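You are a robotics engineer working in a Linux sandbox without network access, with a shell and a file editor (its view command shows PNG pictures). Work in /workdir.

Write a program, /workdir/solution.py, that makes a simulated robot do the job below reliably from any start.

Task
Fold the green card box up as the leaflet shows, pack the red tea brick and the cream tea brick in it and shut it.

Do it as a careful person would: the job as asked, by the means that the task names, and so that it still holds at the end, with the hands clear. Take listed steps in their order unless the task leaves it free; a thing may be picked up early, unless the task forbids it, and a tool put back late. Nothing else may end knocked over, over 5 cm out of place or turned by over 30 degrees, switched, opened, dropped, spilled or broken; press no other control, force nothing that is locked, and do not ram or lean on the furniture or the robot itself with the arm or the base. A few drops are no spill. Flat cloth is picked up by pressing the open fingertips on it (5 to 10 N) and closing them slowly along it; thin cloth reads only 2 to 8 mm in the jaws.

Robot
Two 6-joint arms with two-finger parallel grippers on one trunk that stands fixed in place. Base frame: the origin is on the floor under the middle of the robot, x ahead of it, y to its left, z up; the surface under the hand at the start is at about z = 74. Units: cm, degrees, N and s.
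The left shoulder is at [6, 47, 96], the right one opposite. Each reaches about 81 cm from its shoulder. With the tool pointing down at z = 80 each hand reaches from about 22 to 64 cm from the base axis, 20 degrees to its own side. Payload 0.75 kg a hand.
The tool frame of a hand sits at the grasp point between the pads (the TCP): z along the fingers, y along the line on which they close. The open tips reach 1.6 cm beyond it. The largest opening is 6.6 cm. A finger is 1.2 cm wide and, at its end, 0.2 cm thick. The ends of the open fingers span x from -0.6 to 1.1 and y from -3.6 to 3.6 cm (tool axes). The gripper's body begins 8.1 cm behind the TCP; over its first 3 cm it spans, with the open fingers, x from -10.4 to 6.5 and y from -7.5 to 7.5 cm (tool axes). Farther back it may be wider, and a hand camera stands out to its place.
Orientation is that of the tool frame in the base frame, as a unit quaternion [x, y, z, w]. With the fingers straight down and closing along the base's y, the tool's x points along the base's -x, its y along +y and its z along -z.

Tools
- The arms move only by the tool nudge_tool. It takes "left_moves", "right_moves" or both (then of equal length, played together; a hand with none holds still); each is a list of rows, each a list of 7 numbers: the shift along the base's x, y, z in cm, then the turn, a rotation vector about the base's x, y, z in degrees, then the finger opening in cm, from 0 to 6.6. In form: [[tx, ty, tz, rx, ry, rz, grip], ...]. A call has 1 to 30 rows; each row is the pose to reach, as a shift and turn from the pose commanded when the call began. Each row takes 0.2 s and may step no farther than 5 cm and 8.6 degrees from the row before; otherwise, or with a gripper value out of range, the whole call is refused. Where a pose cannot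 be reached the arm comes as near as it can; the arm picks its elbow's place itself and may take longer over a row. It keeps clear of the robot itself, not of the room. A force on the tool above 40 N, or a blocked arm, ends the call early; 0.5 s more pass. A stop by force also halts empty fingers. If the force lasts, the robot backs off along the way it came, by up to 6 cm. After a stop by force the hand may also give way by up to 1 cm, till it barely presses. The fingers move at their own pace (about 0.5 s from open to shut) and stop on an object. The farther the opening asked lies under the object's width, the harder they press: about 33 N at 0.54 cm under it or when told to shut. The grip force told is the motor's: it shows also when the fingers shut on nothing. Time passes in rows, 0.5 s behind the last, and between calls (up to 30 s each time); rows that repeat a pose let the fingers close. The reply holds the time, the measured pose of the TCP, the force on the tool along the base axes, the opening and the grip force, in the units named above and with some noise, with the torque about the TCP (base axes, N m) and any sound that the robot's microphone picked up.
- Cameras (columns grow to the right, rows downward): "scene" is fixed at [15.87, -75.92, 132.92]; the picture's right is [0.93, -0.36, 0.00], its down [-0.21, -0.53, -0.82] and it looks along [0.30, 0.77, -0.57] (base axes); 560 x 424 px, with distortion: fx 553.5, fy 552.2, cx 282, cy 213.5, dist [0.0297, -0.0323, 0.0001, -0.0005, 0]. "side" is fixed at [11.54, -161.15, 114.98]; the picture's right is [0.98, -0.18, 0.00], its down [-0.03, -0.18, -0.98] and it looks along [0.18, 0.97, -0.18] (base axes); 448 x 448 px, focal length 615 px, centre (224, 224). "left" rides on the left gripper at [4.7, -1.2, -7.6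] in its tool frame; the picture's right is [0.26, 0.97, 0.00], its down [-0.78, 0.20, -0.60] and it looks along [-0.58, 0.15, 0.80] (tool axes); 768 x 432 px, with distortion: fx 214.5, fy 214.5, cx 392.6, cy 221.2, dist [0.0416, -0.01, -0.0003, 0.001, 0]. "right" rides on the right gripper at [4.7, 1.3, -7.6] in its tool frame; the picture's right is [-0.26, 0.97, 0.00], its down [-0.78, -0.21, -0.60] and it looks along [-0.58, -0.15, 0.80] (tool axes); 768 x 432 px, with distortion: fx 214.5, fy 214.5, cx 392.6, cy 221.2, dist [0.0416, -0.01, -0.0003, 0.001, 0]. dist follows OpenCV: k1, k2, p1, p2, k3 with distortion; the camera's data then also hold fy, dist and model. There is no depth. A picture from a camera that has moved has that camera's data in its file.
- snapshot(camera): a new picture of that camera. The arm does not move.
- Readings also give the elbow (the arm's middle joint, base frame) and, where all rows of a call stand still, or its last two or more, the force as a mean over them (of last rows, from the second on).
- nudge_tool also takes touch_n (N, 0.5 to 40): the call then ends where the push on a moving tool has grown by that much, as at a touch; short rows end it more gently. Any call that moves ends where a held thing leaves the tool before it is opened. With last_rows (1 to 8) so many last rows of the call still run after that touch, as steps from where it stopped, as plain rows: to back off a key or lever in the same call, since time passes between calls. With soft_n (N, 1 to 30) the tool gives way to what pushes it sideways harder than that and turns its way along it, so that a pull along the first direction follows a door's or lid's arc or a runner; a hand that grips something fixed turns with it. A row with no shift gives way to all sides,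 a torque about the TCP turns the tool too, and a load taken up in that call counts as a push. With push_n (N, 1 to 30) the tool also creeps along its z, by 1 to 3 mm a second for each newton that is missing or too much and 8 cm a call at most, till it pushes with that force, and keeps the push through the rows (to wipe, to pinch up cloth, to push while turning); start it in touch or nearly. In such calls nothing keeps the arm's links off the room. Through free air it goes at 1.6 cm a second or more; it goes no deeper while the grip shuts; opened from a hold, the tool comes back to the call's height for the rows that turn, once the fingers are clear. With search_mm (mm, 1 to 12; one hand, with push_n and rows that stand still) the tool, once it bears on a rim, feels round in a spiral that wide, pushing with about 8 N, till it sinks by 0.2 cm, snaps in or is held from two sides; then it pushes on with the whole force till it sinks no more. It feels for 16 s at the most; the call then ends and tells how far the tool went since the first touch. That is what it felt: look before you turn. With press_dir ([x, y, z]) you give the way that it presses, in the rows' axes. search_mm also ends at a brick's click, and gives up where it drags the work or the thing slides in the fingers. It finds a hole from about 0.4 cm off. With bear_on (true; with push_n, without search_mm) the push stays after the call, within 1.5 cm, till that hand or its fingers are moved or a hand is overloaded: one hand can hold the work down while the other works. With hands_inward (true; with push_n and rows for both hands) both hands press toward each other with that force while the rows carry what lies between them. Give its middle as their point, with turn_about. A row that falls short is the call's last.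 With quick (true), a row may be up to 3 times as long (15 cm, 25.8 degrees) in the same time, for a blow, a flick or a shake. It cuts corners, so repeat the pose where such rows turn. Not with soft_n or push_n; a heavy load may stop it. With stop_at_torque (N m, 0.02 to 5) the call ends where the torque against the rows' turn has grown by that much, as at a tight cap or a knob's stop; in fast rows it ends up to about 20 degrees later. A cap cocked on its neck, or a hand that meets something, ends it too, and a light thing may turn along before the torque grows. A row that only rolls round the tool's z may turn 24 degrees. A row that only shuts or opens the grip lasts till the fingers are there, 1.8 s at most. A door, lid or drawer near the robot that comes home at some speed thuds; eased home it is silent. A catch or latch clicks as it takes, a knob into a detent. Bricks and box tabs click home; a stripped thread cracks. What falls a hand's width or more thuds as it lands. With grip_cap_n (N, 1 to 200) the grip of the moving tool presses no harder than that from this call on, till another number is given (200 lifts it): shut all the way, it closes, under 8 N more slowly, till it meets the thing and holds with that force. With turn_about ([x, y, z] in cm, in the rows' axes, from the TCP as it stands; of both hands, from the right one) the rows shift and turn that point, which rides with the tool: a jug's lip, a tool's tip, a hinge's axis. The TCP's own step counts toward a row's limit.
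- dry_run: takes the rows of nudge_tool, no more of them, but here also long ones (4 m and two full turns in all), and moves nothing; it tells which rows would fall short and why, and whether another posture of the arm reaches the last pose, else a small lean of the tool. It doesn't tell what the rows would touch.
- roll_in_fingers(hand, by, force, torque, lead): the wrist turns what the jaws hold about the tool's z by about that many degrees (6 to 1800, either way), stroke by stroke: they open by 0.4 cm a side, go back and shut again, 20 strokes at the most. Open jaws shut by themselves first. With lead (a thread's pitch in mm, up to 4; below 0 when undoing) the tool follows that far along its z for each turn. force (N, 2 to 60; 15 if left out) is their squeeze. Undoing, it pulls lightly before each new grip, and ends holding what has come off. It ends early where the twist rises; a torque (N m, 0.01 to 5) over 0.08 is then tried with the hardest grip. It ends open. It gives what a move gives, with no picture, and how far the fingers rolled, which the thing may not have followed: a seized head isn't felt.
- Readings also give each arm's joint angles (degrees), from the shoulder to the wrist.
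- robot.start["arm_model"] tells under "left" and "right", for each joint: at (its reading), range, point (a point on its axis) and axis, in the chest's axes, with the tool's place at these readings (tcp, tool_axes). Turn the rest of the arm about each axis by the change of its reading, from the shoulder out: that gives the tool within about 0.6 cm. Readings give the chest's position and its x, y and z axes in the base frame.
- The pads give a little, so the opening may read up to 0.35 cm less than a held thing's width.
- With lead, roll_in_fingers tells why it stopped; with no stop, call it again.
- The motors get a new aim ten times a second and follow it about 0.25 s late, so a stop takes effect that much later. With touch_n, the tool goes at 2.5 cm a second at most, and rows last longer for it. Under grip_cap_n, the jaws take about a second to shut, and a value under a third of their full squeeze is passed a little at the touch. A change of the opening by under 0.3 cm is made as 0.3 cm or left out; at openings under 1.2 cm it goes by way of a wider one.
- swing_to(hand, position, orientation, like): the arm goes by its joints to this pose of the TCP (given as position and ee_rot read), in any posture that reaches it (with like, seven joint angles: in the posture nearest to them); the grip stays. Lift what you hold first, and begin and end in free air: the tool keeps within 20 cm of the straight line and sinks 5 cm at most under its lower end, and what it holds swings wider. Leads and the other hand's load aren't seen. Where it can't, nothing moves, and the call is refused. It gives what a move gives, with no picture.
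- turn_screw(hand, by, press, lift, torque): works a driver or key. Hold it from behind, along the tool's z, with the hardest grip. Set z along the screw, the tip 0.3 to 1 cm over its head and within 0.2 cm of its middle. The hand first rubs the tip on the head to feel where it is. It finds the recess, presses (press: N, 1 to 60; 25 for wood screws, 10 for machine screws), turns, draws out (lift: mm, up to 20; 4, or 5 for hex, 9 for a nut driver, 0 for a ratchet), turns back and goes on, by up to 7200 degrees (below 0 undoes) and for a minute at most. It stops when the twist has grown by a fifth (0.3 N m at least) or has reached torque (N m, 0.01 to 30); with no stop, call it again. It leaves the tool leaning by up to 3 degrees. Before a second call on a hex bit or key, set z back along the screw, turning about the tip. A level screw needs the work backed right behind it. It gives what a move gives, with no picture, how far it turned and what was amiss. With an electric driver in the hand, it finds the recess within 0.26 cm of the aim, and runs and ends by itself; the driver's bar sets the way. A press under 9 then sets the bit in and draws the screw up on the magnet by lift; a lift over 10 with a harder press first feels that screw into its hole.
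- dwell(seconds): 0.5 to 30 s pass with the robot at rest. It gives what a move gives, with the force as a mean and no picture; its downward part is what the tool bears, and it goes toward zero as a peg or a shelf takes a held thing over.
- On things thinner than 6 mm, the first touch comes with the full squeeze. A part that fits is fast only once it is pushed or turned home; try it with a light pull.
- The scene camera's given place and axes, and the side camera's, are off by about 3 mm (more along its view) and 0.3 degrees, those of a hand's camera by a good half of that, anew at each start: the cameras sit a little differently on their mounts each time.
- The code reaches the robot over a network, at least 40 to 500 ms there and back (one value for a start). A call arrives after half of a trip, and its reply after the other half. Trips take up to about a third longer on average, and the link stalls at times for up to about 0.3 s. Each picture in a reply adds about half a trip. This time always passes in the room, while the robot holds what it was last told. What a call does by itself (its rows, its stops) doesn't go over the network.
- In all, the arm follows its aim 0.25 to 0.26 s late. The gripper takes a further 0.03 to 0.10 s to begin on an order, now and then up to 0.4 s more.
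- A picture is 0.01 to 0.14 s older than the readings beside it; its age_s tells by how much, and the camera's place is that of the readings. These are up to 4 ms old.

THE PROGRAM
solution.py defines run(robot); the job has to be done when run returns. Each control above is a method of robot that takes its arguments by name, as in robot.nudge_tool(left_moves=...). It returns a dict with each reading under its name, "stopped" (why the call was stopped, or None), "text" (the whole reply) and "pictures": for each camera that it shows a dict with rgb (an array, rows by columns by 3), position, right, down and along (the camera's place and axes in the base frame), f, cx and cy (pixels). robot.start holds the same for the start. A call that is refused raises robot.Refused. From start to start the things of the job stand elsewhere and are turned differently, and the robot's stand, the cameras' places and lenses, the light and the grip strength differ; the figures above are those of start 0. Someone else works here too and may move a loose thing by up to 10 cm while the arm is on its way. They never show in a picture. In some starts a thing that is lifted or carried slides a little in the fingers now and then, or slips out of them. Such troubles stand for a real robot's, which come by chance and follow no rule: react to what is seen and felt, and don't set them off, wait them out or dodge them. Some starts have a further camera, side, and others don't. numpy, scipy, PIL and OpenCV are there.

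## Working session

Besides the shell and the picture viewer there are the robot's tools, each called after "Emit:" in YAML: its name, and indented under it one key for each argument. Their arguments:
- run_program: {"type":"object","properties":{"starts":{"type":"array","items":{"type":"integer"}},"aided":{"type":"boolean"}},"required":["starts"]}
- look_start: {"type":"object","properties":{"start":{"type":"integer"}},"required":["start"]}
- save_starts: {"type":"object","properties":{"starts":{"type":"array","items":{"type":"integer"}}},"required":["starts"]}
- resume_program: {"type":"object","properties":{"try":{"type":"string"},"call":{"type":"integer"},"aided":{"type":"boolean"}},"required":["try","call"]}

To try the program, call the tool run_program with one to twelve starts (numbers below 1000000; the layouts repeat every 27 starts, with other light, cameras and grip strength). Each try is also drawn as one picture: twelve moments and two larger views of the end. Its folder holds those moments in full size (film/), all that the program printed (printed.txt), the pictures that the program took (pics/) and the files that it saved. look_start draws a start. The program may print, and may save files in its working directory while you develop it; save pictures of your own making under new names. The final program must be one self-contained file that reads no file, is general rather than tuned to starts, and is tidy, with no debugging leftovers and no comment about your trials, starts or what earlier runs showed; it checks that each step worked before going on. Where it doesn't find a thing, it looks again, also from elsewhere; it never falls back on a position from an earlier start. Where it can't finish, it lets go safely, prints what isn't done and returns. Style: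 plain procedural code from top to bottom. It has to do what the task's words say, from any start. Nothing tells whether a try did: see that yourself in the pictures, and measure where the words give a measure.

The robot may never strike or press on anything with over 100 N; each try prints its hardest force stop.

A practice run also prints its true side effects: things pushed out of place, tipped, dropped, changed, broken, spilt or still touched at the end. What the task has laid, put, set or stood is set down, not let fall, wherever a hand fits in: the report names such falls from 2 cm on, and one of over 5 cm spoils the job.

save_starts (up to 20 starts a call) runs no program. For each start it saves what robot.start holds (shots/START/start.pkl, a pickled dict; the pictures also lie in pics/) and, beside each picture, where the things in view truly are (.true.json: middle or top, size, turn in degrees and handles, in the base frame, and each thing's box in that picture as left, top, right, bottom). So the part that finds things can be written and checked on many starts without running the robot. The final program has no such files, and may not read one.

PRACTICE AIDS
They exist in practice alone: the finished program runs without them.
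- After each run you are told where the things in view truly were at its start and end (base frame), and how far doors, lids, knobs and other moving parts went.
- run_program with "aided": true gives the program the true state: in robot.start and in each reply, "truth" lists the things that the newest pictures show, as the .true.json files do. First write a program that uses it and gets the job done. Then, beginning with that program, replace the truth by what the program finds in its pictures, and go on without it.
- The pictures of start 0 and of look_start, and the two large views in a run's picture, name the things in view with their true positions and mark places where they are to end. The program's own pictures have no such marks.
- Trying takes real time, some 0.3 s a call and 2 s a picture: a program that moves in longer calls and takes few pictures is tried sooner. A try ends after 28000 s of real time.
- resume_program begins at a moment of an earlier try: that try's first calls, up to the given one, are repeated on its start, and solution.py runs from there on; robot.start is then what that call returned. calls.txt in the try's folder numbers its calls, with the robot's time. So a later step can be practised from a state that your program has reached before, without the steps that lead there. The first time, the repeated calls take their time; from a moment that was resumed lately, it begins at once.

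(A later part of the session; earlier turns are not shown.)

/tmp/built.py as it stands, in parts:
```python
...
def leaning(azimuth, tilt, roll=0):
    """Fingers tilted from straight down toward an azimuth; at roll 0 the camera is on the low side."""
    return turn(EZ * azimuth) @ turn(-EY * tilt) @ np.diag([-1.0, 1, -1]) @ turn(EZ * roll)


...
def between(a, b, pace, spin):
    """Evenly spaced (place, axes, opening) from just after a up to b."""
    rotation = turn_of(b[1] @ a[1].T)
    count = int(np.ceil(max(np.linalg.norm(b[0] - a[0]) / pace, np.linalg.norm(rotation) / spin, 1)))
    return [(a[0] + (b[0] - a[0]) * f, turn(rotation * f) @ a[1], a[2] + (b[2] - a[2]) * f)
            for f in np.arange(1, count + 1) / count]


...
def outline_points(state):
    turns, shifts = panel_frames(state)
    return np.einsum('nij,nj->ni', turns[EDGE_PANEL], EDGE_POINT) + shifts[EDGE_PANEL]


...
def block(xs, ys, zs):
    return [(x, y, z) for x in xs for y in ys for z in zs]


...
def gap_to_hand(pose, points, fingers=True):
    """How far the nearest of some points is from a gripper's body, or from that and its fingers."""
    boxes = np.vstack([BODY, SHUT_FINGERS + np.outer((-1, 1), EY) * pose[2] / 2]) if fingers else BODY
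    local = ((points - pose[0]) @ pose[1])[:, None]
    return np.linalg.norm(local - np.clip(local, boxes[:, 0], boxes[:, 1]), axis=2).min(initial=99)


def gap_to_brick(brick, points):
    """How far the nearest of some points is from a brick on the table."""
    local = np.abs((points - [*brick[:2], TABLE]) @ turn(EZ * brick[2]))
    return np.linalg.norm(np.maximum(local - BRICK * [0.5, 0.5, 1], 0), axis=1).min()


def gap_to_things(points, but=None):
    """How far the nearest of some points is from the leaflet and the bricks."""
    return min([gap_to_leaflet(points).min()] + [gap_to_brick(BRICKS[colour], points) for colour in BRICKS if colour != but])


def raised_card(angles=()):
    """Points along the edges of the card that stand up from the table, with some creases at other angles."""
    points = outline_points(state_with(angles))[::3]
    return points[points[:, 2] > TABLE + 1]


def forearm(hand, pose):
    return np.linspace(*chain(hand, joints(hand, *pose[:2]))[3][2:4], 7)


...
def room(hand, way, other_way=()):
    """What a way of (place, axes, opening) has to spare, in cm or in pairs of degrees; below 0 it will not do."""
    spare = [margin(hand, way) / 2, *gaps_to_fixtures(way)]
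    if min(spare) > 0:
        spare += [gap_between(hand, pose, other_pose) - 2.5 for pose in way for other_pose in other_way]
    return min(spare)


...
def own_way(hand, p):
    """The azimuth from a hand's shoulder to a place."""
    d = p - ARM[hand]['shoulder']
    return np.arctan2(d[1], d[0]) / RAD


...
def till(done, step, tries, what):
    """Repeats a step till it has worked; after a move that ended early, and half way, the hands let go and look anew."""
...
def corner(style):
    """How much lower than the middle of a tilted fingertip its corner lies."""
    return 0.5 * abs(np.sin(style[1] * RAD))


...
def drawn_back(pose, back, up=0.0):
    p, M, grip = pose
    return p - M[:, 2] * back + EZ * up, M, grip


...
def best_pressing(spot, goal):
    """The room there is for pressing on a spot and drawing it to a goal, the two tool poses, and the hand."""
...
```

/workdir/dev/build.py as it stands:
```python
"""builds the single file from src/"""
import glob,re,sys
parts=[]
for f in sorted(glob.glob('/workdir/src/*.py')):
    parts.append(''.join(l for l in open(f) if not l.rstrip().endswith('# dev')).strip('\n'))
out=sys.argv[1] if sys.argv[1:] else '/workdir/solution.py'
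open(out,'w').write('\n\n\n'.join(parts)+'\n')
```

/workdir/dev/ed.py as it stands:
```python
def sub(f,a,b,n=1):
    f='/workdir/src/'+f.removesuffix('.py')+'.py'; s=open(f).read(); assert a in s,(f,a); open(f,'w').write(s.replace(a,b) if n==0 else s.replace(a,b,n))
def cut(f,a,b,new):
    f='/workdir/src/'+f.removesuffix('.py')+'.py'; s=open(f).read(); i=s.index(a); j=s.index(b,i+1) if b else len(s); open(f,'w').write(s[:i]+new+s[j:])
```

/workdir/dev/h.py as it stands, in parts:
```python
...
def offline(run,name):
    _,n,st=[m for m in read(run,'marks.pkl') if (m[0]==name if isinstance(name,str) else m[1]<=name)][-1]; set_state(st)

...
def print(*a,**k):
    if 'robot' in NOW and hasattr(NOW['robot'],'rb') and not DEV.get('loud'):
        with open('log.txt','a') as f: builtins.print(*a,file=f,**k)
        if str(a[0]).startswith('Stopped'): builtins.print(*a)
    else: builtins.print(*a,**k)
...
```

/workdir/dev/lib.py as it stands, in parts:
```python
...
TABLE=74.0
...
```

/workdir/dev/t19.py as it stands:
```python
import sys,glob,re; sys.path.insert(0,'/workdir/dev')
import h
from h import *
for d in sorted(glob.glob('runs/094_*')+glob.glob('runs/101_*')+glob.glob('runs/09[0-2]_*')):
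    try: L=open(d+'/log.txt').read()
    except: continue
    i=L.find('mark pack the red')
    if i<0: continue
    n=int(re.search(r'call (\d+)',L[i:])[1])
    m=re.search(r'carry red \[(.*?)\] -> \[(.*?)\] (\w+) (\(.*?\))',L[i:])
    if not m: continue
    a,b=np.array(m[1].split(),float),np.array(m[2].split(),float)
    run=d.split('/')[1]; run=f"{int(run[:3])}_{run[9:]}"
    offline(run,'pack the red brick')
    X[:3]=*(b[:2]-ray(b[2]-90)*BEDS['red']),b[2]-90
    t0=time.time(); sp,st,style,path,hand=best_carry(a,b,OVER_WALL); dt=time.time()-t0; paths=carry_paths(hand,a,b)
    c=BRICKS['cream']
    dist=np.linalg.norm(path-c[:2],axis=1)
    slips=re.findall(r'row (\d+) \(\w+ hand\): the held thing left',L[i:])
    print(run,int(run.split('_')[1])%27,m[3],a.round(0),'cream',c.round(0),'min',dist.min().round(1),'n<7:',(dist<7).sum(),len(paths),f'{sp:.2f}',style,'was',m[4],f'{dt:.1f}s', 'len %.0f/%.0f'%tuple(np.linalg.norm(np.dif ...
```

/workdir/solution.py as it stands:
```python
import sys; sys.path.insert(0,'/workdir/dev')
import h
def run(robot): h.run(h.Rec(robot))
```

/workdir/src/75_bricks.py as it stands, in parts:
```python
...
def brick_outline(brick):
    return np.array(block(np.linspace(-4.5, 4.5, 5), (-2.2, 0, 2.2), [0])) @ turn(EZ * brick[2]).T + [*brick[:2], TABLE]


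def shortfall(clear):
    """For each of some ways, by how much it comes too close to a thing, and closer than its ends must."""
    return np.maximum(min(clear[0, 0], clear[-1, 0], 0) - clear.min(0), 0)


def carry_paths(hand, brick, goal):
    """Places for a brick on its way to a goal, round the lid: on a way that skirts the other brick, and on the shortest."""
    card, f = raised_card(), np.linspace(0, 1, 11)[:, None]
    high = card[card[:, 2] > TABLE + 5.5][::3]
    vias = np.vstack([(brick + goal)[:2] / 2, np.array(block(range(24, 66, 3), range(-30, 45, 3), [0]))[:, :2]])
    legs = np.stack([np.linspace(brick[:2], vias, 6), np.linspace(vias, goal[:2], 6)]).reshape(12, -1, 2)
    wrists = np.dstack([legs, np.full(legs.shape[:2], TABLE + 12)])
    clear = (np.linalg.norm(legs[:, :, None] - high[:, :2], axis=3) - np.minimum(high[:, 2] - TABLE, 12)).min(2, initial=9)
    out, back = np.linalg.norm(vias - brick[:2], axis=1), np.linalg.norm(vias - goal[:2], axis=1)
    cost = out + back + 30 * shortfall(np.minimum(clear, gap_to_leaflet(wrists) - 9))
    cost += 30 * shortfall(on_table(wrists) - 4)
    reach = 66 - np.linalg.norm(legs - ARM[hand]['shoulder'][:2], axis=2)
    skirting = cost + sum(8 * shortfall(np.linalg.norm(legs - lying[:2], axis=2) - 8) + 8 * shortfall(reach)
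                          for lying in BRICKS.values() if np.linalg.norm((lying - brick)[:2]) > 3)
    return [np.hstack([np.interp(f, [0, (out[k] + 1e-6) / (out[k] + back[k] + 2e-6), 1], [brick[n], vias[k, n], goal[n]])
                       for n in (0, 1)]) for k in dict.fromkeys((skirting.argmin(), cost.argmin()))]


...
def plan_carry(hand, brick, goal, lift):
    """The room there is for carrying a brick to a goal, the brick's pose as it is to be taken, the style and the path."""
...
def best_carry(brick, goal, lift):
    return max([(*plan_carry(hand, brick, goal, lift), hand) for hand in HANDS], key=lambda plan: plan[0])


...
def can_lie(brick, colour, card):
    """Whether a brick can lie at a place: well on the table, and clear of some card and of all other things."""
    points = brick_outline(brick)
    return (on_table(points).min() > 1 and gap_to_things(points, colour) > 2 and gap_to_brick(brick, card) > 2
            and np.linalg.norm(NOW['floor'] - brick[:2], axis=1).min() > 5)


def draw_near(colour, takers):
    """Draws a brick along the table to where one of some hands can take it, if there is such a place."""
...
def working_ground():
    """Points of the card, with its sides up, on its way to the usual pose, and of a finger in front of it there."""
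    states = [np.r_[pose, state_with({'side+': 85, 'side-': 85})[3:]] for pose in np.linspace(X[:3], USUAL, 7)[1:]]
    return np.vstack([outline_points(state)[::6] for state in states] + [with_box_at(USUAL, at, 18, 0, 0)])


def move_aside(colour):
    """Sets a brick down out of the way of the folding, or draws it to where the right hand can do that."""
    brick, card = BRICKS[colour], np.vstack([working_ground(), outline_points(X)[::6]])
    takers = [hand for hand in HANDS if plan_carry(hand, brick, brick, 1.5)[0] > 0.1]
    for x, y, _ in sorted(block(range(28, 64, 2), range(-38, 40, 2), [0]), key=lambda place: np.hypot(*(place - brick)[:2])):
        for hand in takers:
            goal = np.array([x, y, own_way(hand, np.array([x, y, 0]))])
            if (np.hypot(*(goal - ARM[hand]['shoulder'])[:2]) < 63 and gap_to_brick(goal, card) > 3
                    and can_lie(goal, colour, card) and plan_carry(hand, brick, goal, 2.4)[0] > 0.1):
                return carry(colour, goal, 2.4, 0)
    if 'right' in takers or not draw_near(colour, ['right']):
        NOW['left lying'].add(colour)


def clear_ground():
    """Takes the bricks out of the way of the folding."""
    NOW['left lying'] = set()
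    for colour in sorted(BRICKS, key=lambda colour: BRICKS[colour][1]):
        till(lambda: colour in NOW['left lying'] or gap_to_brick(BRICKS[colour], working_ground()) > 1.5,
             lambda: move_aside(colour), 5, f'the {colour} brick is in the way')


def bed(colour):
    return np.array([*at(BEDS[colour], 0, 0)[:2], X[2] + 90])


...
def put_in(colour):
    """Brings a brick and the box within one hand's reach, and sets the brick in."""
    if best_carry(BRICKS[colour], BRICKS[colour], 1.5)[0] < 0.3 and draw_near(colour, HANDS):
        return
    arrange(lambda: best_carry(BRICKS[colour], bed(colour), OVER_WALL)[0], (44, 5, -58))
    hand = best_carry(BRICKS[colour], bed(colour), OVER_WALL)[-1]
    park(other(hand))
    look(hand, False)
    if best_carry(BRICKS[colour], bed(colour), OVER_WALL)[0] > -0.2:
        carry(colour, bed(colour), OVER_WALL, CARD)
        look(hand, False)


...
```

```bash
cd /workdir && cat > /tmp/e.py <<'EOF'
import sys; sys.path.insert(0,'/workdir/dev')
from ed import *
f='75_bricks'
cut(f,"    reach = 66 - np.linalg.norm(legs","    return [np.hstack(",'''    reach = np.linalg.norm(legs - ARM[hand]['shoulder'][:2], axis=2).max(0)
    skirting = cost + 8 * np.maximum(reach - max(reach[cost.argmin()], 66), 0)
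    for lying in BRICKS.values():
        if np.linalg.norm((lying - brick)[:2]) > 3:
            skirting += 8 * shortfall(np.linalg.norm(legs - lying[:2], axis=2) - 8)
''')
EOF
python3 /tmp/e.py; python3 dev/t19.py | awk '{print $1, $(NF-14), $(NF-13), $(NF-12),$(NF-11),$(NF-10), $(NF-9),$NF}' | grep "185\|201\|224\|237\|222"; for s in 224 228 222 223 233 235 216 219; do grep -n -B4 -A3 "JAM" runs/101_start$s/log.txt | cut -c1-170 | sed "s/^/$s /"; done; sed -n '/mark fold the wings/,/mark pack the red/p' runs/101_start223/log.txt | cut -c1-150
```

```text
94_185 8.1 n<7: 0 2 1.25 (1, 45/39
94_201 2.6 n<7: 3 1 1.19 (-1, 60/60
101_222 6.8 n<7: 1 1 1.27 (-1, 17/17
101_224 6.3 n<7: 2 2 1.22 (-1, 30/29
101_237 8.0 n<7: 0 2 1.27 (-1, 32/29
224 32-slide [ 30.1   10.5  -56.44] -> [ 40.  13. -50.] left side+ (1, 0)
224 33-#138 l 85/101
224 34-#145 l 78/90 at(40.1,12.9,-50)
224 35-#147 l 169/194
224 36:JAM 161 the side- is not up
224 37-Looking again: stopped in row 5 (left hand): the force on the tool passed its limit at 40 N (the readings are from after the stop); the commanded pose is now the measu
224 38-#166 l 178/214 unmet front s-=12
224 39-#169 brick red 0.77 [ 59.  -11.9 336. ] d(-0.2,-0.2,0)
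224 --
224 150-#594 r 220/253
224 151-carry red [ 59.65 -17.95 -24.  ] -> [41.92  5.26 40.19] right (-1, 18, 0) 1.3
224 152-#596 brick red 0.85 [ 59.7 -18.  336. ] d(-0.2,-0.3,0)
224 153-grasp 4.32
224 154:JAM 600 the red brick is not in the box
224 155-Looking again: stopped in row 8 (right hand): the held thing left the tool; the commanded pose is now the measured one.
224 156-#603 l 160/184 back=37
224 157-#606 brick red 0.80 [ 57.6 -15.6 343. ] d(-0.3,-0.3,0)
228 145-#571 l 154/180 w+=92
228 146-carry red [ 34.4   38.85 158.  ] -> [42.21  7.19 39.84] left (1, 0, 0) 1.5
228 147-#573 brick red 0.89 [ 34.5  38.8 338. ] d(0.1,-0.2,1)
228 148-grasp 4.33
228 149:JAM 578 the red brick is not in the box
228 150-Looking again: stopped in row 5 (left hand): the held thing left the tool; the commanded pose is now the measured one.
228 151-#583 l 153/178
228 152-#585 brick red 0.86 [ 34.5  38.8 338. ] d(-0.1,-0.2,0)
222 139-#588 brick red 0.84 [ 54.1  -6.8 238. ] d(0.3,-0.8,-1)
222 140-slide [ 44.26   8.13 -75.87] -> [ 44.   3. -50.] left side- (-1, 10)
222 141-#591 l MISS 35/156 d(2.8,2.6,19.1)
222 142-#593 l 144/173 d(0.6,-0.5,-0.4) at(42.1,5.1,-95)
222 143:JAM 593 the red brick is not in the box
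222 144-Looking again: the box has been moved.
222 145-#596 l 141/149
222 146-#599 brick red 0.86 [ 54.1  -6.7 238. ] d(0.3,-0.7,-1)
222 --
222 158-#631 brick cream 0.55 [ 63.6 -15.9  39. ] d(0.2,-0.8,-1)
222 159-#633 r 244/269
222 160-carry cream [ 63.6 -15.9  39. ] -> [45.49  1.35 40.13] right (-1, 25, 0) 1.1
222 161-#635 brick cream 0.74 [ 63.6 -15.9  40. ] d(0.2,-0.8,0)
222 162:JAM 640 the cream brick is not in the box
222 163-Looking again: a finger has landed on something.
222 164-#645 l 146/179 back=37
222 165-#648 brick cream 0.89 [ 63.6 -15.9  40. ] d(0.2,-0.8,0)
== mark fold the wings and the flap in call 466
edge wing+ 125 1.5 (-1, 10, 0)
#472 l 99/123 d(0.3,-0.9,-1.1) tilt (2, 74.3)
#478 roll wing+ got 0.2->0.23 want 125 miss [ 0.05 -0.11  0.23] is 124 tilt 4
#485 l 109/155 unmet flap unk flap back=42[47] w+=74[85]
#487 l 152/211 unmet w+ flap=-1[-6] be-=88
#489 l 187/210 back=42 w+=74
edge wing+ 163 1.5 (-1, 45, 0)
#498 l 107/135 d(0.3,-0.7,-0.5) at(44.3,6.1,-71) top=83
#505 roll wing+ got 0.2->0.0 want 163 miss [0.31 0.06 0.16] is 77
#512 l MISS 106/194 unk flap,w+ d(0.3,-0.7,0.2) inner=95 flap=-5 w+=77[88]
#514 l MISS 121/223 unk flap,w+
#516 l 165/227 unmet flap,w- unk flap d(0.3,-0.8,-0.9) w+=77
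#519 l 149/184 d(0.0,-0.5,-0.4)
edge wing+ 163 1.5 (-1, 45, 0)
#527 l 111/135 d(0.3,-0.5,0.3) back=37
#532 roll wing+ got 0.2->0.32 want 163 miss [-0.34  0.11 -0.36] is 156 tilt 3
#539 l 140/177 unk flap d(0.3,-0.7,-0.7) flap=-23[-7] w+=94
#541 l 158/199 d(0.3,-0.5,-0.4) flap=-23[-21]
slide [ 44.16   6.09 -70.84] -> [ 44.   9. -75.] left side- (1, 0)
#544 l 88/108 d(0.0,-0.3,-0.8)
#551 l 92/105 at(43.9,8.9,-75)
edge wing- 125 1.4 (-1, 0, 0)
#554 r 122/136
#562 l 118/179 d(0.3,-0.3,-1.0)
#568 roll wing- got 0.2->0.26 want 125 miss [ 0.07 -0.6  -0.42] is 120
#575 l 216/255 unk flap flap=-23 be+=87 w-=71
#577 l 161/185 flap=-23[-27]
edge wing- 163 1.3 (1, 45, 0)
#580 r 112/122
#586 l 239/318 d(0.4,-0.8,-1.2) at(44.6,7.8,-76)
#592 roll wing- got 0.2->0.41 want 163 miss [-0.18 -0.34 -0.3 ] is 153 tilt 3
#599 l 189/210 d(0.1,-0.4,-1.1) flap=-24 w-=92
edge flap 112 1.3 (-1, 0, -0.45)
#605 l 188/212 d(0.3,-0.9,-1.1) top=86[83] back=38 tilt (2, 74.4)
#611 roll flap got 0.2->0.2 want 112 miss [-0.23  0.02 -0.28] is 110
#618 l 149/172 d(0.2,-0.6,-0.8) flap=64
== mark pack the red brick call 618
```

```bash
cd /workdir && sed -n '/mark make room/,/mark fold the sides/p' runs/101_start222/log.txt | cut -c1-170; sed -n '/edge flap/,/mark shut/p' runs/101_start222/log.txt | cut -c1-170; sed -n '584,594p' runs/101_start222/calls.txt | cut -c1-200; cat dev/pp.py | head -30
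```

```text
== mark make room call 33
== mark fold the sides up call 33
edge flap 112 1.4 (-1, 15, -0.45)
#557 r 128/131
#563 l 168/191 d(0.7,-0.9,-1.2) flap=-30 tilt (2, 74.3)
#570 roll flap got 0.19->0.19 want 112 miss [-0.09  0.17  0.32] is 108
#577 l 148/162 d(0.5,-0.5,-0.5) flap=63
== mark pack the red brick call 577
#580 brick red 0.62 [ 59.5   7.1 238. ] d(0.4,-0.6,0)
drag red [ -6 -12   0] left
#588 brick red 0.84 [ 54.1  -6.8 238. ] d(0.3,-0.8,-1)
slide [ 44.26   8.13 -75.87] -> [ 44.   3. -50.] left side- (-1, 10)
#591 l MISS 35/156 d(2.8,2.6,19.1)
#593 l 144/173 d(0.6,-0.5,-0.4) at(42.1,5.1,-95)
JAM 593 the red brick is not in the box
Looking again: the box has been moved.
#596 l 141/149
#599 brick red 0.86 [ 54.1  -6.7 238. ] d(0.3,-0.7,-1)
#601 brick cream 0.81 [ 58.1 -12.2  39. ] d(0.3,-0.7,0)
slide [ 42.05   5.11 -95.28] -> [ 44.   3. -50.] left side- (-1, 10)
#604 l 116/140
#611 l 160/166 at(44.0,3.0,-50)
#614 r 229/249
carry red [54.1  -6.65 58.  ] -> [42.15  5.26 40.11] right (-1, 18, 0) 1.3
#616 brick red 0.83 [ 54.2  -6.7 239. ] d(0.4,-0.7,0)
grasp 4.33
#627 brick red 0.72 [ 42.5   5.4 220. ] d(0.7,-0.2,-1)
#629 r 236/259
== mark pack the cream brick call 629
#631 brick cream 0.55 [ 63.6 -15.9  39. ] d(0.2,-0.8,-1)
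#633 r 244/269
carry cream [ 63.6 -15.9  39. ] -> [45.49  1.35 40.13] right (-1, 25, 0) 1.1
#635 brick cream 0.74 [ 63.6 -15.9  40. ] d(0.2,-0.8,0)
JAM 640 the cream brick is not in the box
Looking again: a finger has landed on something.
#645 l 146/179 back=37
#648 brick cream 0.89 [ 63.6 -15.9  40. ] d(0.2,-0.8,0)
#650 r 232/252
carry cream [ 63.6 -15.9  40. ] -> [45.47  1.39 40.12] right (-1, 25, 0) 1.1
#652 brick cream 0.82 [ 63.6 -15.9  40. ] d(0.2,-0.8,0)
grasp 4.33
#666 brick cream 0.85 [45.7  1.3 40. ] d(0.7,-0.3,0)
#668 r 232/256 be-=85
== mark shut the lid call 668
584 1295.7 s nudge_tool
585 1297.4 s nudge_tool
586 1304.0 s nudge_tool
587 1310.2 s nudge_tool
588 1310.4 s snapshot
589 1320.5 s nudge_tool
590 1324.9 s nudge_tool
591 1325.1 s snapshot
592 1328.6 s nudge_tool
593 1328.8 s snapshot
594 1334.9 s nudge_tool
import sys,glob,cv2,numpy as np,os
# pp.py RUN_START cols n n n ...
r=sys.argv[1].split('_'); d=glob.glob(f'/workdir/runs/{int(r[0]):03d}_start'+(r[1] if r[1:] else '*'))[0]; c=int(sys.argv[2]); ims=[]
for n in sys.argv[3:]:
    f=glob.glob(d+f'/pics/{int(n):03d}_*.png')[0]; im=cv2.imread(f); im=im[:,96:672] if im.shape[1]==768 else im
    im=cv2.resize(im,(1280//c,960//c),interpolation=cv2.INTER_AREA); cv2.putText(im,os.path.basename(f)[:-4],(4,14),0,0.5,(0,255,255),1); ims.append(im)
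while len(ims)%c: ims.append(0*ims[0])
cv2.imwrite('/workdir/v.png',np.vstack([np.hstack(ims[i:i+c]) for i in range(0,len(ims),c)]))
```

```bash
cd /workdir && cat > dev/t20.py <<'EOF'
import sys; sys.path.insert(0,'/workdir/dev')
from h import *
offline('101_222',580)
BRICKS['red']=np.array([59.5,7.1,238.])
spot=np.array([59.5,7.1,TABLE+BRICK[2]]); step=np.array([-6,-12,0.])
sp,way,hand=best_pressing(spot,spot+step*1.1)
print(X[:3],sp,hand,way[0][1][:,2])
for pose in [way[0]]+between(way[0],way[1],2,9): print(pose[0].round(1),round(gap_to_hand(pose,raised_card()),2), round(np.linalg.norm(forearm(hand,pose)[:,None]-raised_card(),axis=2).min(),1))
EOF
python3 dev/t20.py; python3 dev/pp.py 101_222 2 580 588 591 593
```

```text
[ 44.26   8.13 -75.87] 0.10170737289913345 left [ 0.52 -0.38 -0.77]
[58.3  7.8 77.1] 0.29 11.7
[57.5  6.2 77.1] 1.12 12.7
[56.7  4.5 77.1] 0.69 13.8
[55.9  2.9 77.1] 0.29 14.4
[55.   1.2 77.1] 0.03 14.8
[54.2 -0.4 77.1] 0.0 15.1
[53.4 -2.1 77.1] 0.0 14.6
[52.6 -3.7 77.1] 0.0 14.3
[51.7 -5.4 77.1] 0.0 14.1Traceback (most recent call last):
  File "/workdir/dev/pp.py", line 5, in <module>
    f=glob.glob(d+f'/pics/{int(n):03d}_*.png')[0]; im=cv2.imread(f); im=im[:,96:672] if im.shape[1]==768 else im
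      ~~~~~~~~~~~~~~~~~~~~~~~~~~~~~~~~~~~~~~~~^^^
IndexError: list index out of range
```

View /workdir/v.png

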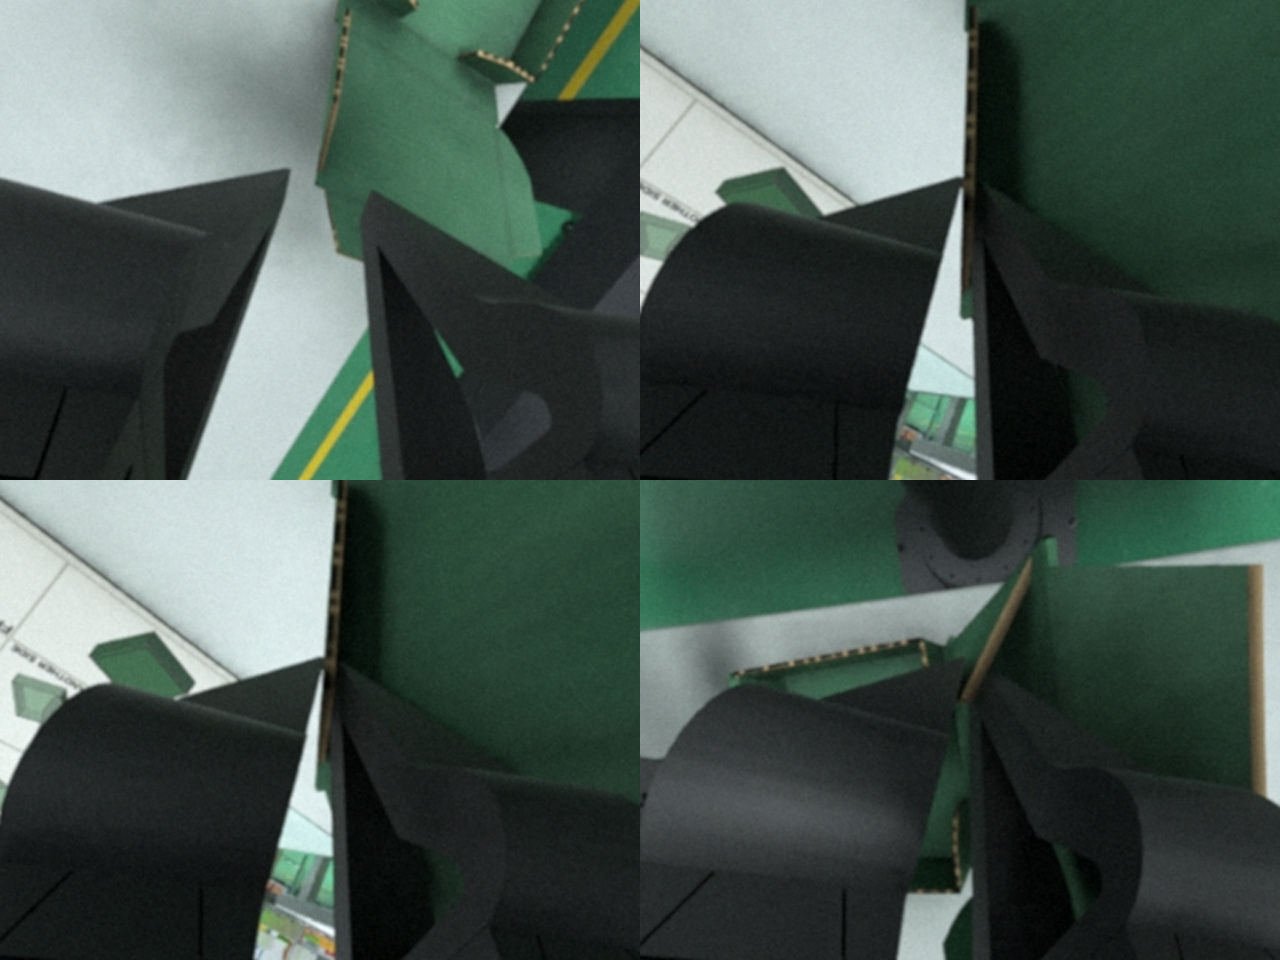

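```bash
cd /workdir && cat >> dev/t20.py <<'EOF'
brick, card = BRICKS['red'], outline_points(X)[::4]; colour='red'
def gap(step): return min(gap_to_brick(brick + step, card), gap_to_things(brick_outline(brick + step), colour))
R=raised_card()
for step in sorted(np.array(block(range(-12, 13, 2), range(-20, 21, 2), [0])), key=np.linalg.norm)[2:]:
    if can_lie(brick + step, colour, card) and min(gap(step * f) for f in (0.25, 0.5, 0.75)) > min(gap(0) - 0.1, 1):
        t=[round(plan_carry(hand, brick + step, brick + step, 1.5)[0],1) for hand in HANDS]
        if max(t)>0.5:
            goal=spot+step*1.1; out=[]
            for hand, tilt, roll in itertools.product(HANDS, range(0, 41, 4), (0, 160, -160,90,-90)):
                M = leaning(own_way(hand, spot), tilt, roll)
                way = [(p - M @ TIP + EZ * corner((1, tilt)), M, 2.5) for p in np.linspace(spot, goal,5)]
                r=room(hand, way + [drawn_back(way[0], 2, 4)])
                if r>0: out.append((round(min(gap_to_hand(p,R) for p in way),1),round(r,1),hand,tilt,roll))
            print(step,t,sorted(out)[::-1][:3])
EOF
python3 dev/t20.py | tail -n +11 | head -30; grep -h "^drag \(red\|cream\)" runs/09*/log.txt runs/101*/log.txt | sort | uniq -c; grep -l "^drag \(red\|cream\)" runs/09*/log.txt runs/101*/log.txt
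```

```text
[ -4 -10   0] [np.float64(-7.1), 0.8] [(np.float64(0.0), np.float64(0.9), 'left', 40, 160), (np.float64(0.0), np.float64(0.8), 'left', 40, -90), (np.float64(0.0), np.float64(0.6), 'left', 40, 90)]
[ -6 -12   0] [np.float64(-7.1), 1.3] [(np.float64(0.0), np.float64(0.5), 'left', 40, 160), (np.float64(0.0), np.float64(0.5), 'left', 40, -90), (np.float64(0.0), np.float64(0.2), 'left', 40, 90)]
[-2 14  0] [1.5, np.float64(-7.1)] [(np.float64(0.2), np.float64(0.6), 'left', 24, 0), (np.float64(0.0), np.float64(2.9), 'left', 28, -160), (np.float64(0.0), np.float64(2.7), 'left', 32, 0)]
[ -8 -14   0] [np.float64(-7.1), 1.4] []
[-2 16  0] [1.5, np.float64(-7.1)] [(np.float64(0.3), np.float64(0.6), 'left', 24, 0), (np.float64(0.1), np.float64(1.0), 'left', 24, -90), (np.float64(0.0), np.float64(2.9), 'left', 28, -160)]
[-4 16  0] [1.3, np.float64(-7.1)] [(np.float64(0.0), np.float64(2.9), 'left', 28, -160), (np.float64(0.0), np.float64(2.6), 'left', 28, 90), (np.float64(0.0), np.float64(2.6), 'left', 28, -90)]
[ 0 18  0] [np.float64(1.4), np.float64(-7.1)] [(np.float64(1.5), np.float64(0.6), 'left', 24, 0), (np.float64(1.1), np.float64(2.3), 'left', 28, 0), (np.float64(0.8), np.float64(0.5), 'left', 24, -90)]
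[-2 18  0] [1.5, np.float64(-7.1)] [(np.float64(0.2), np.float64(0.6), 'left', 24, 0), (np.float64(0.0), np.float64(2.9), 'left', 28, -160), (np.float64(0.0), np.float64(2.7), 'left', 32, 0)]
[-4 18  0] [np.float64(1.4), np.float64(-7.1)] [(np.float64(0.0), np.float64(2.9), 'left', 28, -160), (np.float64(0.0), np.float64(2.6), 'left', 28, 90), (np.float64(0.0), np.float64(2.6), 'left', 28, -90)]
[-10 -16   0] [np.float64(-7.1), 1.5] []
[-6 18  0] [0.8, np.float64(-7.1)] [(np.float64(0.0), np.float64(2.3), 'left', 28, 0), (np.float64(0.0), np.float64(2.2), 'left', 28, -90), (np.float64(0.0), np.float64(1.9), 'left', 28, 90)]
[ 0 20  0] [1.5, np.float64(-7.1)] [(np.float64(1.5), np.float64(0.6), 'left', 24, 0), (np.float64(1.1), np.float64(1.4), 'left', 28, 0), (np.float64(0.5), np.float64(1.2), 'left', 32, 0)]
[-2 20  0] [1.5, np.float64(-7.1)] [(np.float64(0.4), np.float64(0.6), 'left', 24, 0), (np.float64(0.2), np.float64(2.3), 'left', 28, 0), (np.float64(0.0), np.float64(2.6), 'left', 28, 90)]
[-4 20  0] [np.float64(1.4), np.float64(-7.1)] [(np.float64(0.0), np.float64(2.9), 'left', 28, -160), (np.float64(0.0), np.float64(2.6), 'left', 28, 90), (np.float64(0.0), np.float64(2.3), 'left', 28, 0)]
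[-6 20  0] [np.float64(1.1), np.float64(-7.1)] [(np.float64(0.0), np.float64(2.3), 'left', 28, 0), (np.float64(0.0), np.float64(2.3), 'left', 28, -90), (np.float64(0.0), np.float64(2.0), 'left', 28, 90)]
      1 drag cream [ 0 -2  0] left
      1 drag cream [ 0 -6  0] left
      1 drag cream [-2  4  0] left
      1 drag cream [-6 -8  0] left
      1 drag red [ -6 -12   0] left
      1 drag red [ 0 -6  0] right
runs/092_start134/log.txt
runs/094_start201/log.txt
runs/101_start222/log.txt
runs/101_start224/log.txt
runs/101_start228/log.txt
```

```bash
cd /workdir && cat > /tmp/e.py <<'EOF'
import sys; sys.path.insert(0,'/workdir/dev')
from ed import *
f='75_bricks'
cut(f,'def clear_ground(','def bed(','''def in_reach(colour):
    return best_carry(BRICKS[colour], BRICKS[colour], 1.5)[0] >= 0.3


def lies_well(colour):
    return gap_to_brick(BRICKS[colour], working_ground()) > 1.5 and in_reach(colour)


def clear_ground():
    """Takes the bricks out of the way of the folding, to where a hand can take them later."""
    NOW['left lying'] = set()
    for colour in sorted(BRICKS, key=lambda colour: BRICKS[colour][1]):
        till(lambda: colour in NOW['left lying'] or lies_well(colour), lambda: move_aside(colour), 5,
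             f'the {colour} brick is in the way')


''')
sub(f,"if best_carry(BRICKS[colour], BRICKS[colour], 1.5)[0] < 0.3 and draw_near(colour, HANDS):","if not in_reach(colour) and draw_near(colour, HANDS):")
EOF
python3 /tmp/e.py; cat > dev/t21.py <<'EOF'
import sys,glob,re; sys.path.insert(0,'/workdir/dev')
import h
from h import *
def carry(colour,goal,lift,under): print('   carry',colour,BRICKS[colour].round(0),'->',goal.round(0)); BRICKS[colour]=goal
h.carry=carry; h.drag=lambda *a:None; h.find_again=lambda c:None
seen=set()
for d in sorted(glob.glob('runs/[01]*_start*/marks.pkl'))[::-1]:
    run=d.split('/')[1]; lay=int(run[9:])%27; run=f"{int(run[:3])}_{run[9:]}"
    if lay in seen: continue
    try: offline(run,'make room')
    except Exception as e: continue
    seen.add(lay); print(lay,run,{c:(b.round(0).tolist(),round(float(best_carry(b,b,1.5)[0]),1),round(float(gap_to_brick(b,working_ground())),1)) for c,b in BRICKS.items()})
    t0=time.time()
    try: h.clear_ground()
    except Exception as e: print('   FAIL',repr(e))
    if NOW['left lying'] or time.time()-t0>8: print('   left',NOW['left lying'],round(time.time()-t0))
print(len(seen))
EOF
timeout 550 python3 dev/t21.py
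```

```text
26 101_242 {'red': ([54.0, -15.0, 51.0], 1.5, 4.9), 'cream': ([63.0, 17.0, 143.0], 0.7, 9.1)}
21 101_237 {'red': ([51.0, 2.0, 243.0], 0.8, 0.0), 'cream': ([42.0, -5.0, 135.0], 1.5, 0.0)}
   carry cream [ 42.  -5. 135.] -> [ 52. -14.  36.]
   carry red [ 51.   2. 243.] -> [ 60. -18.  28.]
19 101_235 {'red': ([53.0, -1.0, 211.0], 0.9, 0.0), 'cream': ([61.0, -17.0, 220.0], 1.3, 12.0)}
   carry red [ 53.  -1. 211.] -> [ 54. -12.  36.]
17 101_233 {'red': ([57.0, -13.0, 74.0], 1.3, 5.7), 'cream': ([53.0, -1.0, 58.0], 1.0, 0.0)}
   carry cream [53. -1. 58.] -> [ 46. -16.  38.]
12 101_228 {'red': ([52.0, -4.0, 112.0], 0.4, 0.0), 'cream': ([55.0, 10.0, 231.0], -7.1, 1.4)}
   carry red [ 52.  -4. 112.] -> [ 34.  38. -18.]
drag cream [-6 -8  0] left
   carry cream [ 49.   2. 231.] -> [ 54. -12.  36.]
8 101_224 {'red': ([59.0, -12.0, 336.0], -1.6, 5.2), 'cream': ([51.0, 6.0, 250.0], -0.6, 0.0)}
drag red [-2 -2  0] right
drag cream [ 0 -6  0] left
   carry cream [ 51.   0. 250.] -> [ 46. -18.  36.]
7 101_223 {'red': ([58.0, -13.0, 188.0], 1.3, 4.3), 'cream': ([56.0, -1.0, 201.0], 0.5, 0.0)}
   carry cream [ 56.  -1. 201.] -> [ 62. -20.  26.]
6 101_222 {'red': ([59.0, 7.0, 238.0], -7.1, 2.3), 'cream': ([58.0, -12.0, 39.0], 1.3, 6.1)}
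drag red [ -6 -10   0] left
   carry red [ 53.  -3. 238.] -> [ 60. -20.  27.]
3 101_219 {'red': ([49.0, -25.0, 149.0], 1.5, 8.4), 'cream': ([64.0, -21.0, 185.0], 1.3, 12.0)}
0 101_216 {'red': ([38.0, -31.0, 357.0], 1.5, 12.1), 'cream': ([57.0, -31.0, 45.0], 1.5, 19.9)}
15 94_204 {'red': ([42.0, -27.0, 289.0], 1.5, 9.4), 'cream': ([58.0, -27.0, 267.0], 1.5, 11.3)}
4 94_193 {'red': ([45.0, -24.0, 104.0], 1.5, 5.0), 'cream': ([57.0, -32.0, 355.0], 1.5, 14.8)}
1 94_190 {'red': ([37.0, -29.0, 79.0], 1.5, 5.1), 'cream': ([59.0, -33.0, 60.0], 1.5, 20.4)}
24 94_186 {'red': ([36.0, -26.0, 159.0], 1.5, 10.7), 'cream': ([54.0, -30.0, 146.0], 1.5, 7.8)}
23 94_185 {'red': ([47.0, -35.0, 4.0], 1.5, 23.3), 'cream': ([45.0, -24.0, 150.0], 1.5, 10.4)}
18 94_180 {'red': ([56.0, -36.0, 336.0], 1.5, 22.0), 'cream': ([35.0, -24.0, 259.0], 1.5, 4.6)}
20 89_128 {'red': ([41.0, -22.0, 306.0], 1.5, 8.2), 'cream': ([55.0, -25.0, 246.0], 1.5, 13.2)}
25 89_106 {'red': ([33.0, -22.0, 338.0], 1.5, 3.8), 'cream': ([56.0, -33.0, 53.0], 1.5, 18.0)}
22 89_103 {'red': ([37.0, -24.0, 121.0], 1.5, 6.5), 'cream': ([65.0, -19.0, 266.0], -7.1, 8.1)}
drag cream [-4 -2  0] right
16 86_70 {'red': ([34.0, -23.0, 272.0], 1.5, 0.2), 'cream': ([60.0, -27.0, 313.0], 1.4, 13.2)}
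   carry red [ 34. -23. 272.] -> [ 34. -26.  37.]
11 86_65 {'red': ([37.0, -35.0, 93.0], 1.5, 16.3), 'cream': ([49.0, -33.0, 233.0], 1.5, 12.9)}
14 80_68 {'red': ([31.0, -26.0, 25.0], 1.5, 7.2), 'cream': ([49.0, -27.0, 7.0], 1.5, 10.1)}
13 80_67 {'red': ([29.0, -24.0, 28.0], 1.5, 10.8), 'cream': ([42.0, -29.0, 58.0], 1.5, 12.6)}
10 80_64 {'red': ([60.0, -22.0, 14.0], 1.4, 13.7), 'cream': ([38.0, -27.0, 93.0], 1.5, 12.1)}
9 80_63 {'red': ([34.0, -27.0, 39.0], 1.5, 11.1), 'cream': ([57.0, -24.0, 115.0], 1.5, 4.5)}
5 80_59 {'red': ([41.0, -23.0, 40.0], 1.5, 7.6), 'cream': ([65.0, -20.0, 172.0], 1.1, 13.9)}
2 80_56 {'red': ([40.0, -34.0, 170.0], 1.5, 16.3), 'cream': ([61.0, -27.0, 173.0], 1.4, 18.1)}
27
```

```bash
cd /workdir && python3 dev/build.py && python3 dev/lint.py solution.py 125 && cp solution.py dev/built_v14.py && cp -r src dev/src_v14 && grep -n "dev\b\|note(\|report" solution.py | head; python3 -c "import solution"
```

```text
unused top []
2365 lines; long: []
no doc []
```

Emit:
run_program:
  starts: [249,251,255,264,269,265,266,259,245,248,252,256]

```text
start 249: the program ran to its end; ended at 1564 s after 655 calls; force stops 0; side effects: none; picture: runs/102_start249/film.png
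truly, at the start (base frame, cm): green card box middle [37.2, 11.6, 74.1], turned 43.0 degrees; tea brick middle [59.1, 7.7, 74.8], turned -122.0 degrees; green card box inside top [37.1, 11.7, 74.3], turned 43.0 degrees; tea brick middle [57.8, -11.5, 74.8], turned 39.0 degrees; green card box back wall middle [31.1, 18.2, 74.1], turned to -0.0 degrees (shut 90.0, open 0.0); green card box right back ear middle [38.3, 24.7, 74.1], turned to 0.0 degrees (shut 90.0, open 0.0); green card box right side middle [44.3, 18.2, 74.1], turned to 0.0 degrees (shut 90.0, open 0.0); green card box lid middle [25.4, 24.4, 74.1], turned to 0.0 degrees (shut 90.0, open 0.0); green card box right lid wing middle [31.6, 30.5, 74.1], turned to 0.0 degrees (shut 90.0, open 0.0); green card box left back ear middle [24.0, 11.6, 74.1], turned to 0.0 degrees (shut 90.0, open 0.0); green card box front wall middle [43.3, 5.0, 74.1], turned to -0.0 degrees (shut 90.0, open 0.0); green card box left side middle [30.0, 5.0, 74.1], turned to 0.0 degrees (shut 90.0, open 0.0); green card box right front ear middle [50.5, 11.4, 74.1], turned to -0.0 degrees (shut 90.0, open 0.0); green card box wall top middle [44.9, 3.2, 74.1], turned to -0.0 degrees (shut 90.0, open 0.0); green card box left lid wing middle [18.8, 18.7, 74.1], turned to 0.0 degrees (shut 90.0, open 0.0); green card box inner wall middle [46.5, 1.5, 74.1], turned to 0.0 degrees (shut 90.0, open 0.0)
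truly, at the end (base frame, cm): green card box middle [43.5, 6.0, 74.1], turned 19.0 degrees; tea brick middle [42.7, 9.7, 75.1], turned -162.0 degrees; green card box inside top [43.4, 6.2, 74.3], turned 19.0 degrees; tea brick middle [44.1, 4.3, 75.1], turned 21.0 degrees; green card box back wall middle [41.2, 12.6, 76.2], turned to 86.8 degrees (shut 90.0, open 0.0); green card box left back ear middle [36.3, 10.5, 76.2], turned to 89.3 degrees (shut 90.0, open 0.0); green card box right back ear middle [46.3, 14.0, 76.2], turned to 89.3 degrees (shut 90.0, open 0.0); green card box lid middle [43.3, 6.7, 78.4], turned to 92.0 degrees (shut 90.0, open 0.0); box leaflet middle [57.0, 50.4, 87.3], turned -37.0 degrees; green card box left lid wing middle [36.6, 4.1, 76.9], turned to 93.2 degrees (shut 90.0, open 0.0); green card box left side middle [36.3, 3.5, 76.2], turned to 89.6 degrees (shut 90.0, open 0.0); green card box right lid wing middle [50.1, 8.8, 76.9], turned to 93.1 degrees (shut 90.0, open 0.0); green card box left front ear middle [40.9, -1.9, 76.2], turned to 89.5 degrees (shut 90.0, open 0.0); green card box right side middle [50.7, 8.5, 76.2], turned to 89.6 degrees (shut 90.0, open 0.0); green card box wall top middle [45.7, -0.2, 78.3], turned to 85.6 degrees (shut 90.0, open 0.0); green card box lid flap middle [45.4, 0.6, 76.9], turned to 87.1 degrees (shut 90.0, open 0.0)
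truly, parts that move: green card box back wall turns from 90 (shut) to 0 (open) degrees: -0 at the start, -0.7 to 90.9 on the way, 86.8 at the end; green card box right back ear turns from 90 (shut) to 0 (open) degrees: 0 at the start, -10.1 to 146.8 on the way, 89.3 at the end; green card box right side turns from 90 (shut) to 0 (open) degrees: 0 at the start, 0 to 139.1 on the way, 89.6 at the end; green card box lid turns from 90 (shut) to 0 (open) degrees: 0 at the start, -11.5 to 92.2 on the way, 92 at the end; green card box right lid wing turns from 90 (shut) to 0 (open) degrees: 0 at the start, 0 to 156.6 on the way, 93.1 at the end; green card box left back ear turns from 90 (shut) to 0 (open) degrees: 0 at the start, -4.8 to 146.6 on the way, 89.3 at the end; green card box front wall turns from 90 (shut) to 0 (open) degrees: -0 at the start, -1.4 to 91.3 on the way, 89.3 at the end; green card box left side turns from 90 (shut) to 0 (open) degrees: 0 at the start, 0 to 136.6 on the way, 89.6 at the end

start 251: the program ran to its end; ended at 1547 s after 655 calls; force stops 0; side effects: none; picture: runs/102_start251/film.png
truly, at the start (base frame, cm): green card box middle [32.1, 11.5, 74.1], turned 32.0 degrees; tea brick middle [59.2, -11.7, 74.8], turned -24.0 degrees; green card box inside top [32.0, 11.6, 74.3], turned 32.0 degrees; tea brick middle [51.6, 6.2, 74.8], turned -110.0 degrees; green card box back wall middle [27.3, 19.1, 74.1], turned to -0.0 degrees (shut 90.0, open 0.0); green card box right side middle [40.3, 16.7, 74.1], turned to 0.0 degrees (shut 90.0, open 0.0); green card box right back ear middle [35.5, 24.2, 74.1], turned to 0.0 degrees (shut 90.0, open 0.0); green card box front wall middle [36.8, 3.9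, 74.1], turned to -0.0 degrees (shut 90.0, open 0.0); green card box left side middle [23.8, 6.3, 74.1], turned to 0.0 degrees (shut 90.0, open 0.0); green card box left back ear middle [19.1, 13.9, 74.1], turned to 0.0 degrees (shut 90.0, open 0.0); green card box right front ear middle [45.1, 8.9, 74.1], turned to -0.0 degrees (shut 90.0, open 0.0); green card box wall top middle [38.1, 1.9, 74.1], turned to -0.0 degrees (shut 90.0, open 0.0); green card box lid middle [22.8, 26.2, 74.1], turned to 0.0 degrees (shut 90.0, open 0.0); green card box right lid wing middle [30.0, 31.1, 74.1], turned to 0.0 degrees (shut 90.0, open 0.0); green card box inner wall middle [39.4, -0.1, 74.1], turned to 0.0 degrees (shut 90.0, open 0.0); green card box left front ear middle [28.7, -1.4, 74.1], turned to -0.0 degrees (shut 90.0, open 0.0)
truly, at the end (base frame, cm): green card box middle [43.7, 6.8, 74.1], turned 20.0 degrees; tea brick middle [42.3, 10.6, 75.1], turned 20.0 degrees; green card box inside top [43.6, 6.9, 74.3], turned 20.0 degrees; tea brick middle [44.4, 5.1, 75.1], turned -161.0 degrees; green card box left back ear middle [36.4, 11.2, 76.2], turned to 89.3 degrees (shut 90.0, open 0.0); green card box back wall middle [41.3, 13.4, 76.2], turned to 87.0 degrees (shut 90.0, open 0.0); green card box right back ear middle [46.4, 14.8, 76.2], turned to 89.3 degrees (shut 90.0, open 0.0); green card box lid middle [43.4, 7.4, 78.1], turned to 94.2 degrees (shut 90.0, open 0.0); green card box left lid wing middle [36.8, 4.8, 76.6], turned to 91.9 degrees (shut 90.0, open 0.0); box leaflet middle [61.8, 39.9, 87.3], turned -41.0 degrees; green card box left side middle [36.5, 4.2, 76.2], turned to 89.6 degrees (shut 90.0, open 0.0); green card box right lid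 wing middle [50.2, 9.7, 76.6], turned to 91.8 degrees (shut 90.0, open 0.0); green card box right side middle [50.9, 9.4, 76.2], turned to 89.6 degrees (shut 90.0, open 0.0); green card box left front ear middle [41.1, -1.2, 76.2], turned to 89.5 degrees (shut 90.0, open 0.0); green card box wall top middle [45.9, 0.6, 78.3], turned to 88.7 degrees (shut 90.0, open 0.0); green card box lid flap middle [45.7, 1.3, 76.4], turned to 85.2 degrees (shut 90.0, open 0.0)
truly, parts that move: green card box back wall turns from 90 (shut) to 0 (open) degrees: -0 at the start, -0.7 to 90.6 on the way, 87 at the end; green card box right side turns from 90 (shut) to 0 (open) degrees: 0 at the start, 0 to 136.2 on the way, 89.6 at the end; green card box right back ear turns from 90 (shut) to 0 (open) degrees: 0 at the start, -3.8 to 146.3 on the way, 89.3 at the end; green card box front wall turns from 90 (shut) to 0 (open) degrees: -0 at the start, -1.4 to 90.7 on the way, 89.3 at the end; green card box left side turns from 90 (shut) to 0 (open) degrees: 0 at the start, 0 to 137.7 on the way, 89.6 at the end; green card box left back ear turns from 90 (shut) to 0 (open) degrees: 0 at the start, -7.1 to 144.6 on the way, 89.3 at the end; green card box right front ear turns from 90 (shut) to 0 (open) degrees: -0 at the start, -3.9 to 146.2 on the way, 89.5 at the end; green card box wall top turns from 90 (shut) to 0 (open) degrees: -0 at the start, -0.2 to 106.2 on the way, 88.7 at the end

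start 255: the program ran to its end; ended at 1728 s after 718 calls; force stops 0; side effects: none; picture: runs/102_start255/film.png
truly, at the start (base frame, cm): green card box middle [31.3, 13.3, 74.1], turned 56.0 degrees; tea brick middle [51.8, -3.8, 74.8], turned 111.0 degrees; green card box inside top [31.2, 13.4, 74.3], turned 56.0 degrees; tea brick middle [55.3, 10.6, 74.8], turned -129.0 degrees; green card box left front ear middle [33.5, 0.1, 74.1], turned to -0.0 degrees (shut 90.0, open 0.0); green card box right side middle [36.8, 21.3, 74.1], turned to 0.0 degrees (shut 90.0, open 0.0); green card box right back ear middle [29.4, 26.3, 74.1], turned to 0.0 degrees (shut 90.0, open 0.0); green card box right front ear middle [44.3, 16.2, 74.1], turned to -0.0 degrees (shut 90.0, open 0.0); green card box left side middle [25.9, 5.2, 74.1], turned to 0.0 degrees (shut 90.0, open 0.0); green card box back wall middle [23.9, 18.3, 74.1], turned to -0.0 degrees (shut 90.0, open 0.0); green card box inner wall middle [42.7, 5.6, 74.1], turned to 0.0 degrees (shut 90.0, open 0.0); green card box wall top middle [40.7, 6.9, 74.1], turned to -0.0 degrees (shut 90.0, open 0.0); green card box front wall middle [38.8, 8.2, 74.1], turned to -0.0 degrees (shut 90.0, open 0.0); green card box right lid wing middle [21.6, 30.4, 74.1], turned to 0.0 degrees (shut 90.0, open 0.0); green card box lid middle [16.9, 23.1, 74.1], turned to 0.0 degrees (shut 90.0, open 0.0); green card box left back ear middle [18.5, 10.3, 74.1], turned to 0.0 degrees (shut 90.0, open 0.0)
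truly, at the end (base frame, cm): green card box middle [44.0, 6.1, 74.1], turned 19.0 degrees; tea brick middle [42.8, 9.9, 75.1], turned -161.0 degrees; green card box inside top [43.9, 6.2, 74.3], turned 19.0 degrees; tea brick middle [44.1, 4.6, 75.1], turned -160.0 degrees; green card box left back ear middle [36.7, 10.5, 76.2], turned to 89.3 degrees (shut 90.0, open 0.0); green card box back wall middle [41.6, 12.7, 76.2], turned to 87.1 degrees (shut 90.0, open 0.0); green card box right back ear middle [46.8, 14.1, 76.2], turned to 89.3 degrees (shut 90.0, open 0.0); green card box lid middle [43.7, 6.7, 78.0], turned to 94.8 degrees (shut 90.0, open 0.0); box leaflet middle [61.9, 37.9, 87.3], turned -62.0 degrees; green card box left lid wing middle [37.0, 4.2, 76.5], turned to 91.5 degrees (shut 90.0, open 0.0); green card box left side middle [36.7, 3.5, 76.2], turned to 89.6 degrees (shut 90.0, open 0.0); green card box right lid wing middle [50.5, 8.9, 76.5], turned to 92.8 degrees (shut 90.0, open 0.0); green card box right side middle [51.2, 8.6, 76.2], turned to 89.6 degrees (shut 90.0, open 0.0); green card box left front ear middle [41.3, -1.8, 76.2], turned to 89.5 degrees (shut 90.0, open 0.0); green card box wall top middle [46.2, -0.2, 78.3], turned to 87.1 degrees (shut 90.0, open 0.0); green card box lid flap middle [45.9, 0.6, 76.2], turned to 84.7 degrees (shut 90.0, open 0.0)
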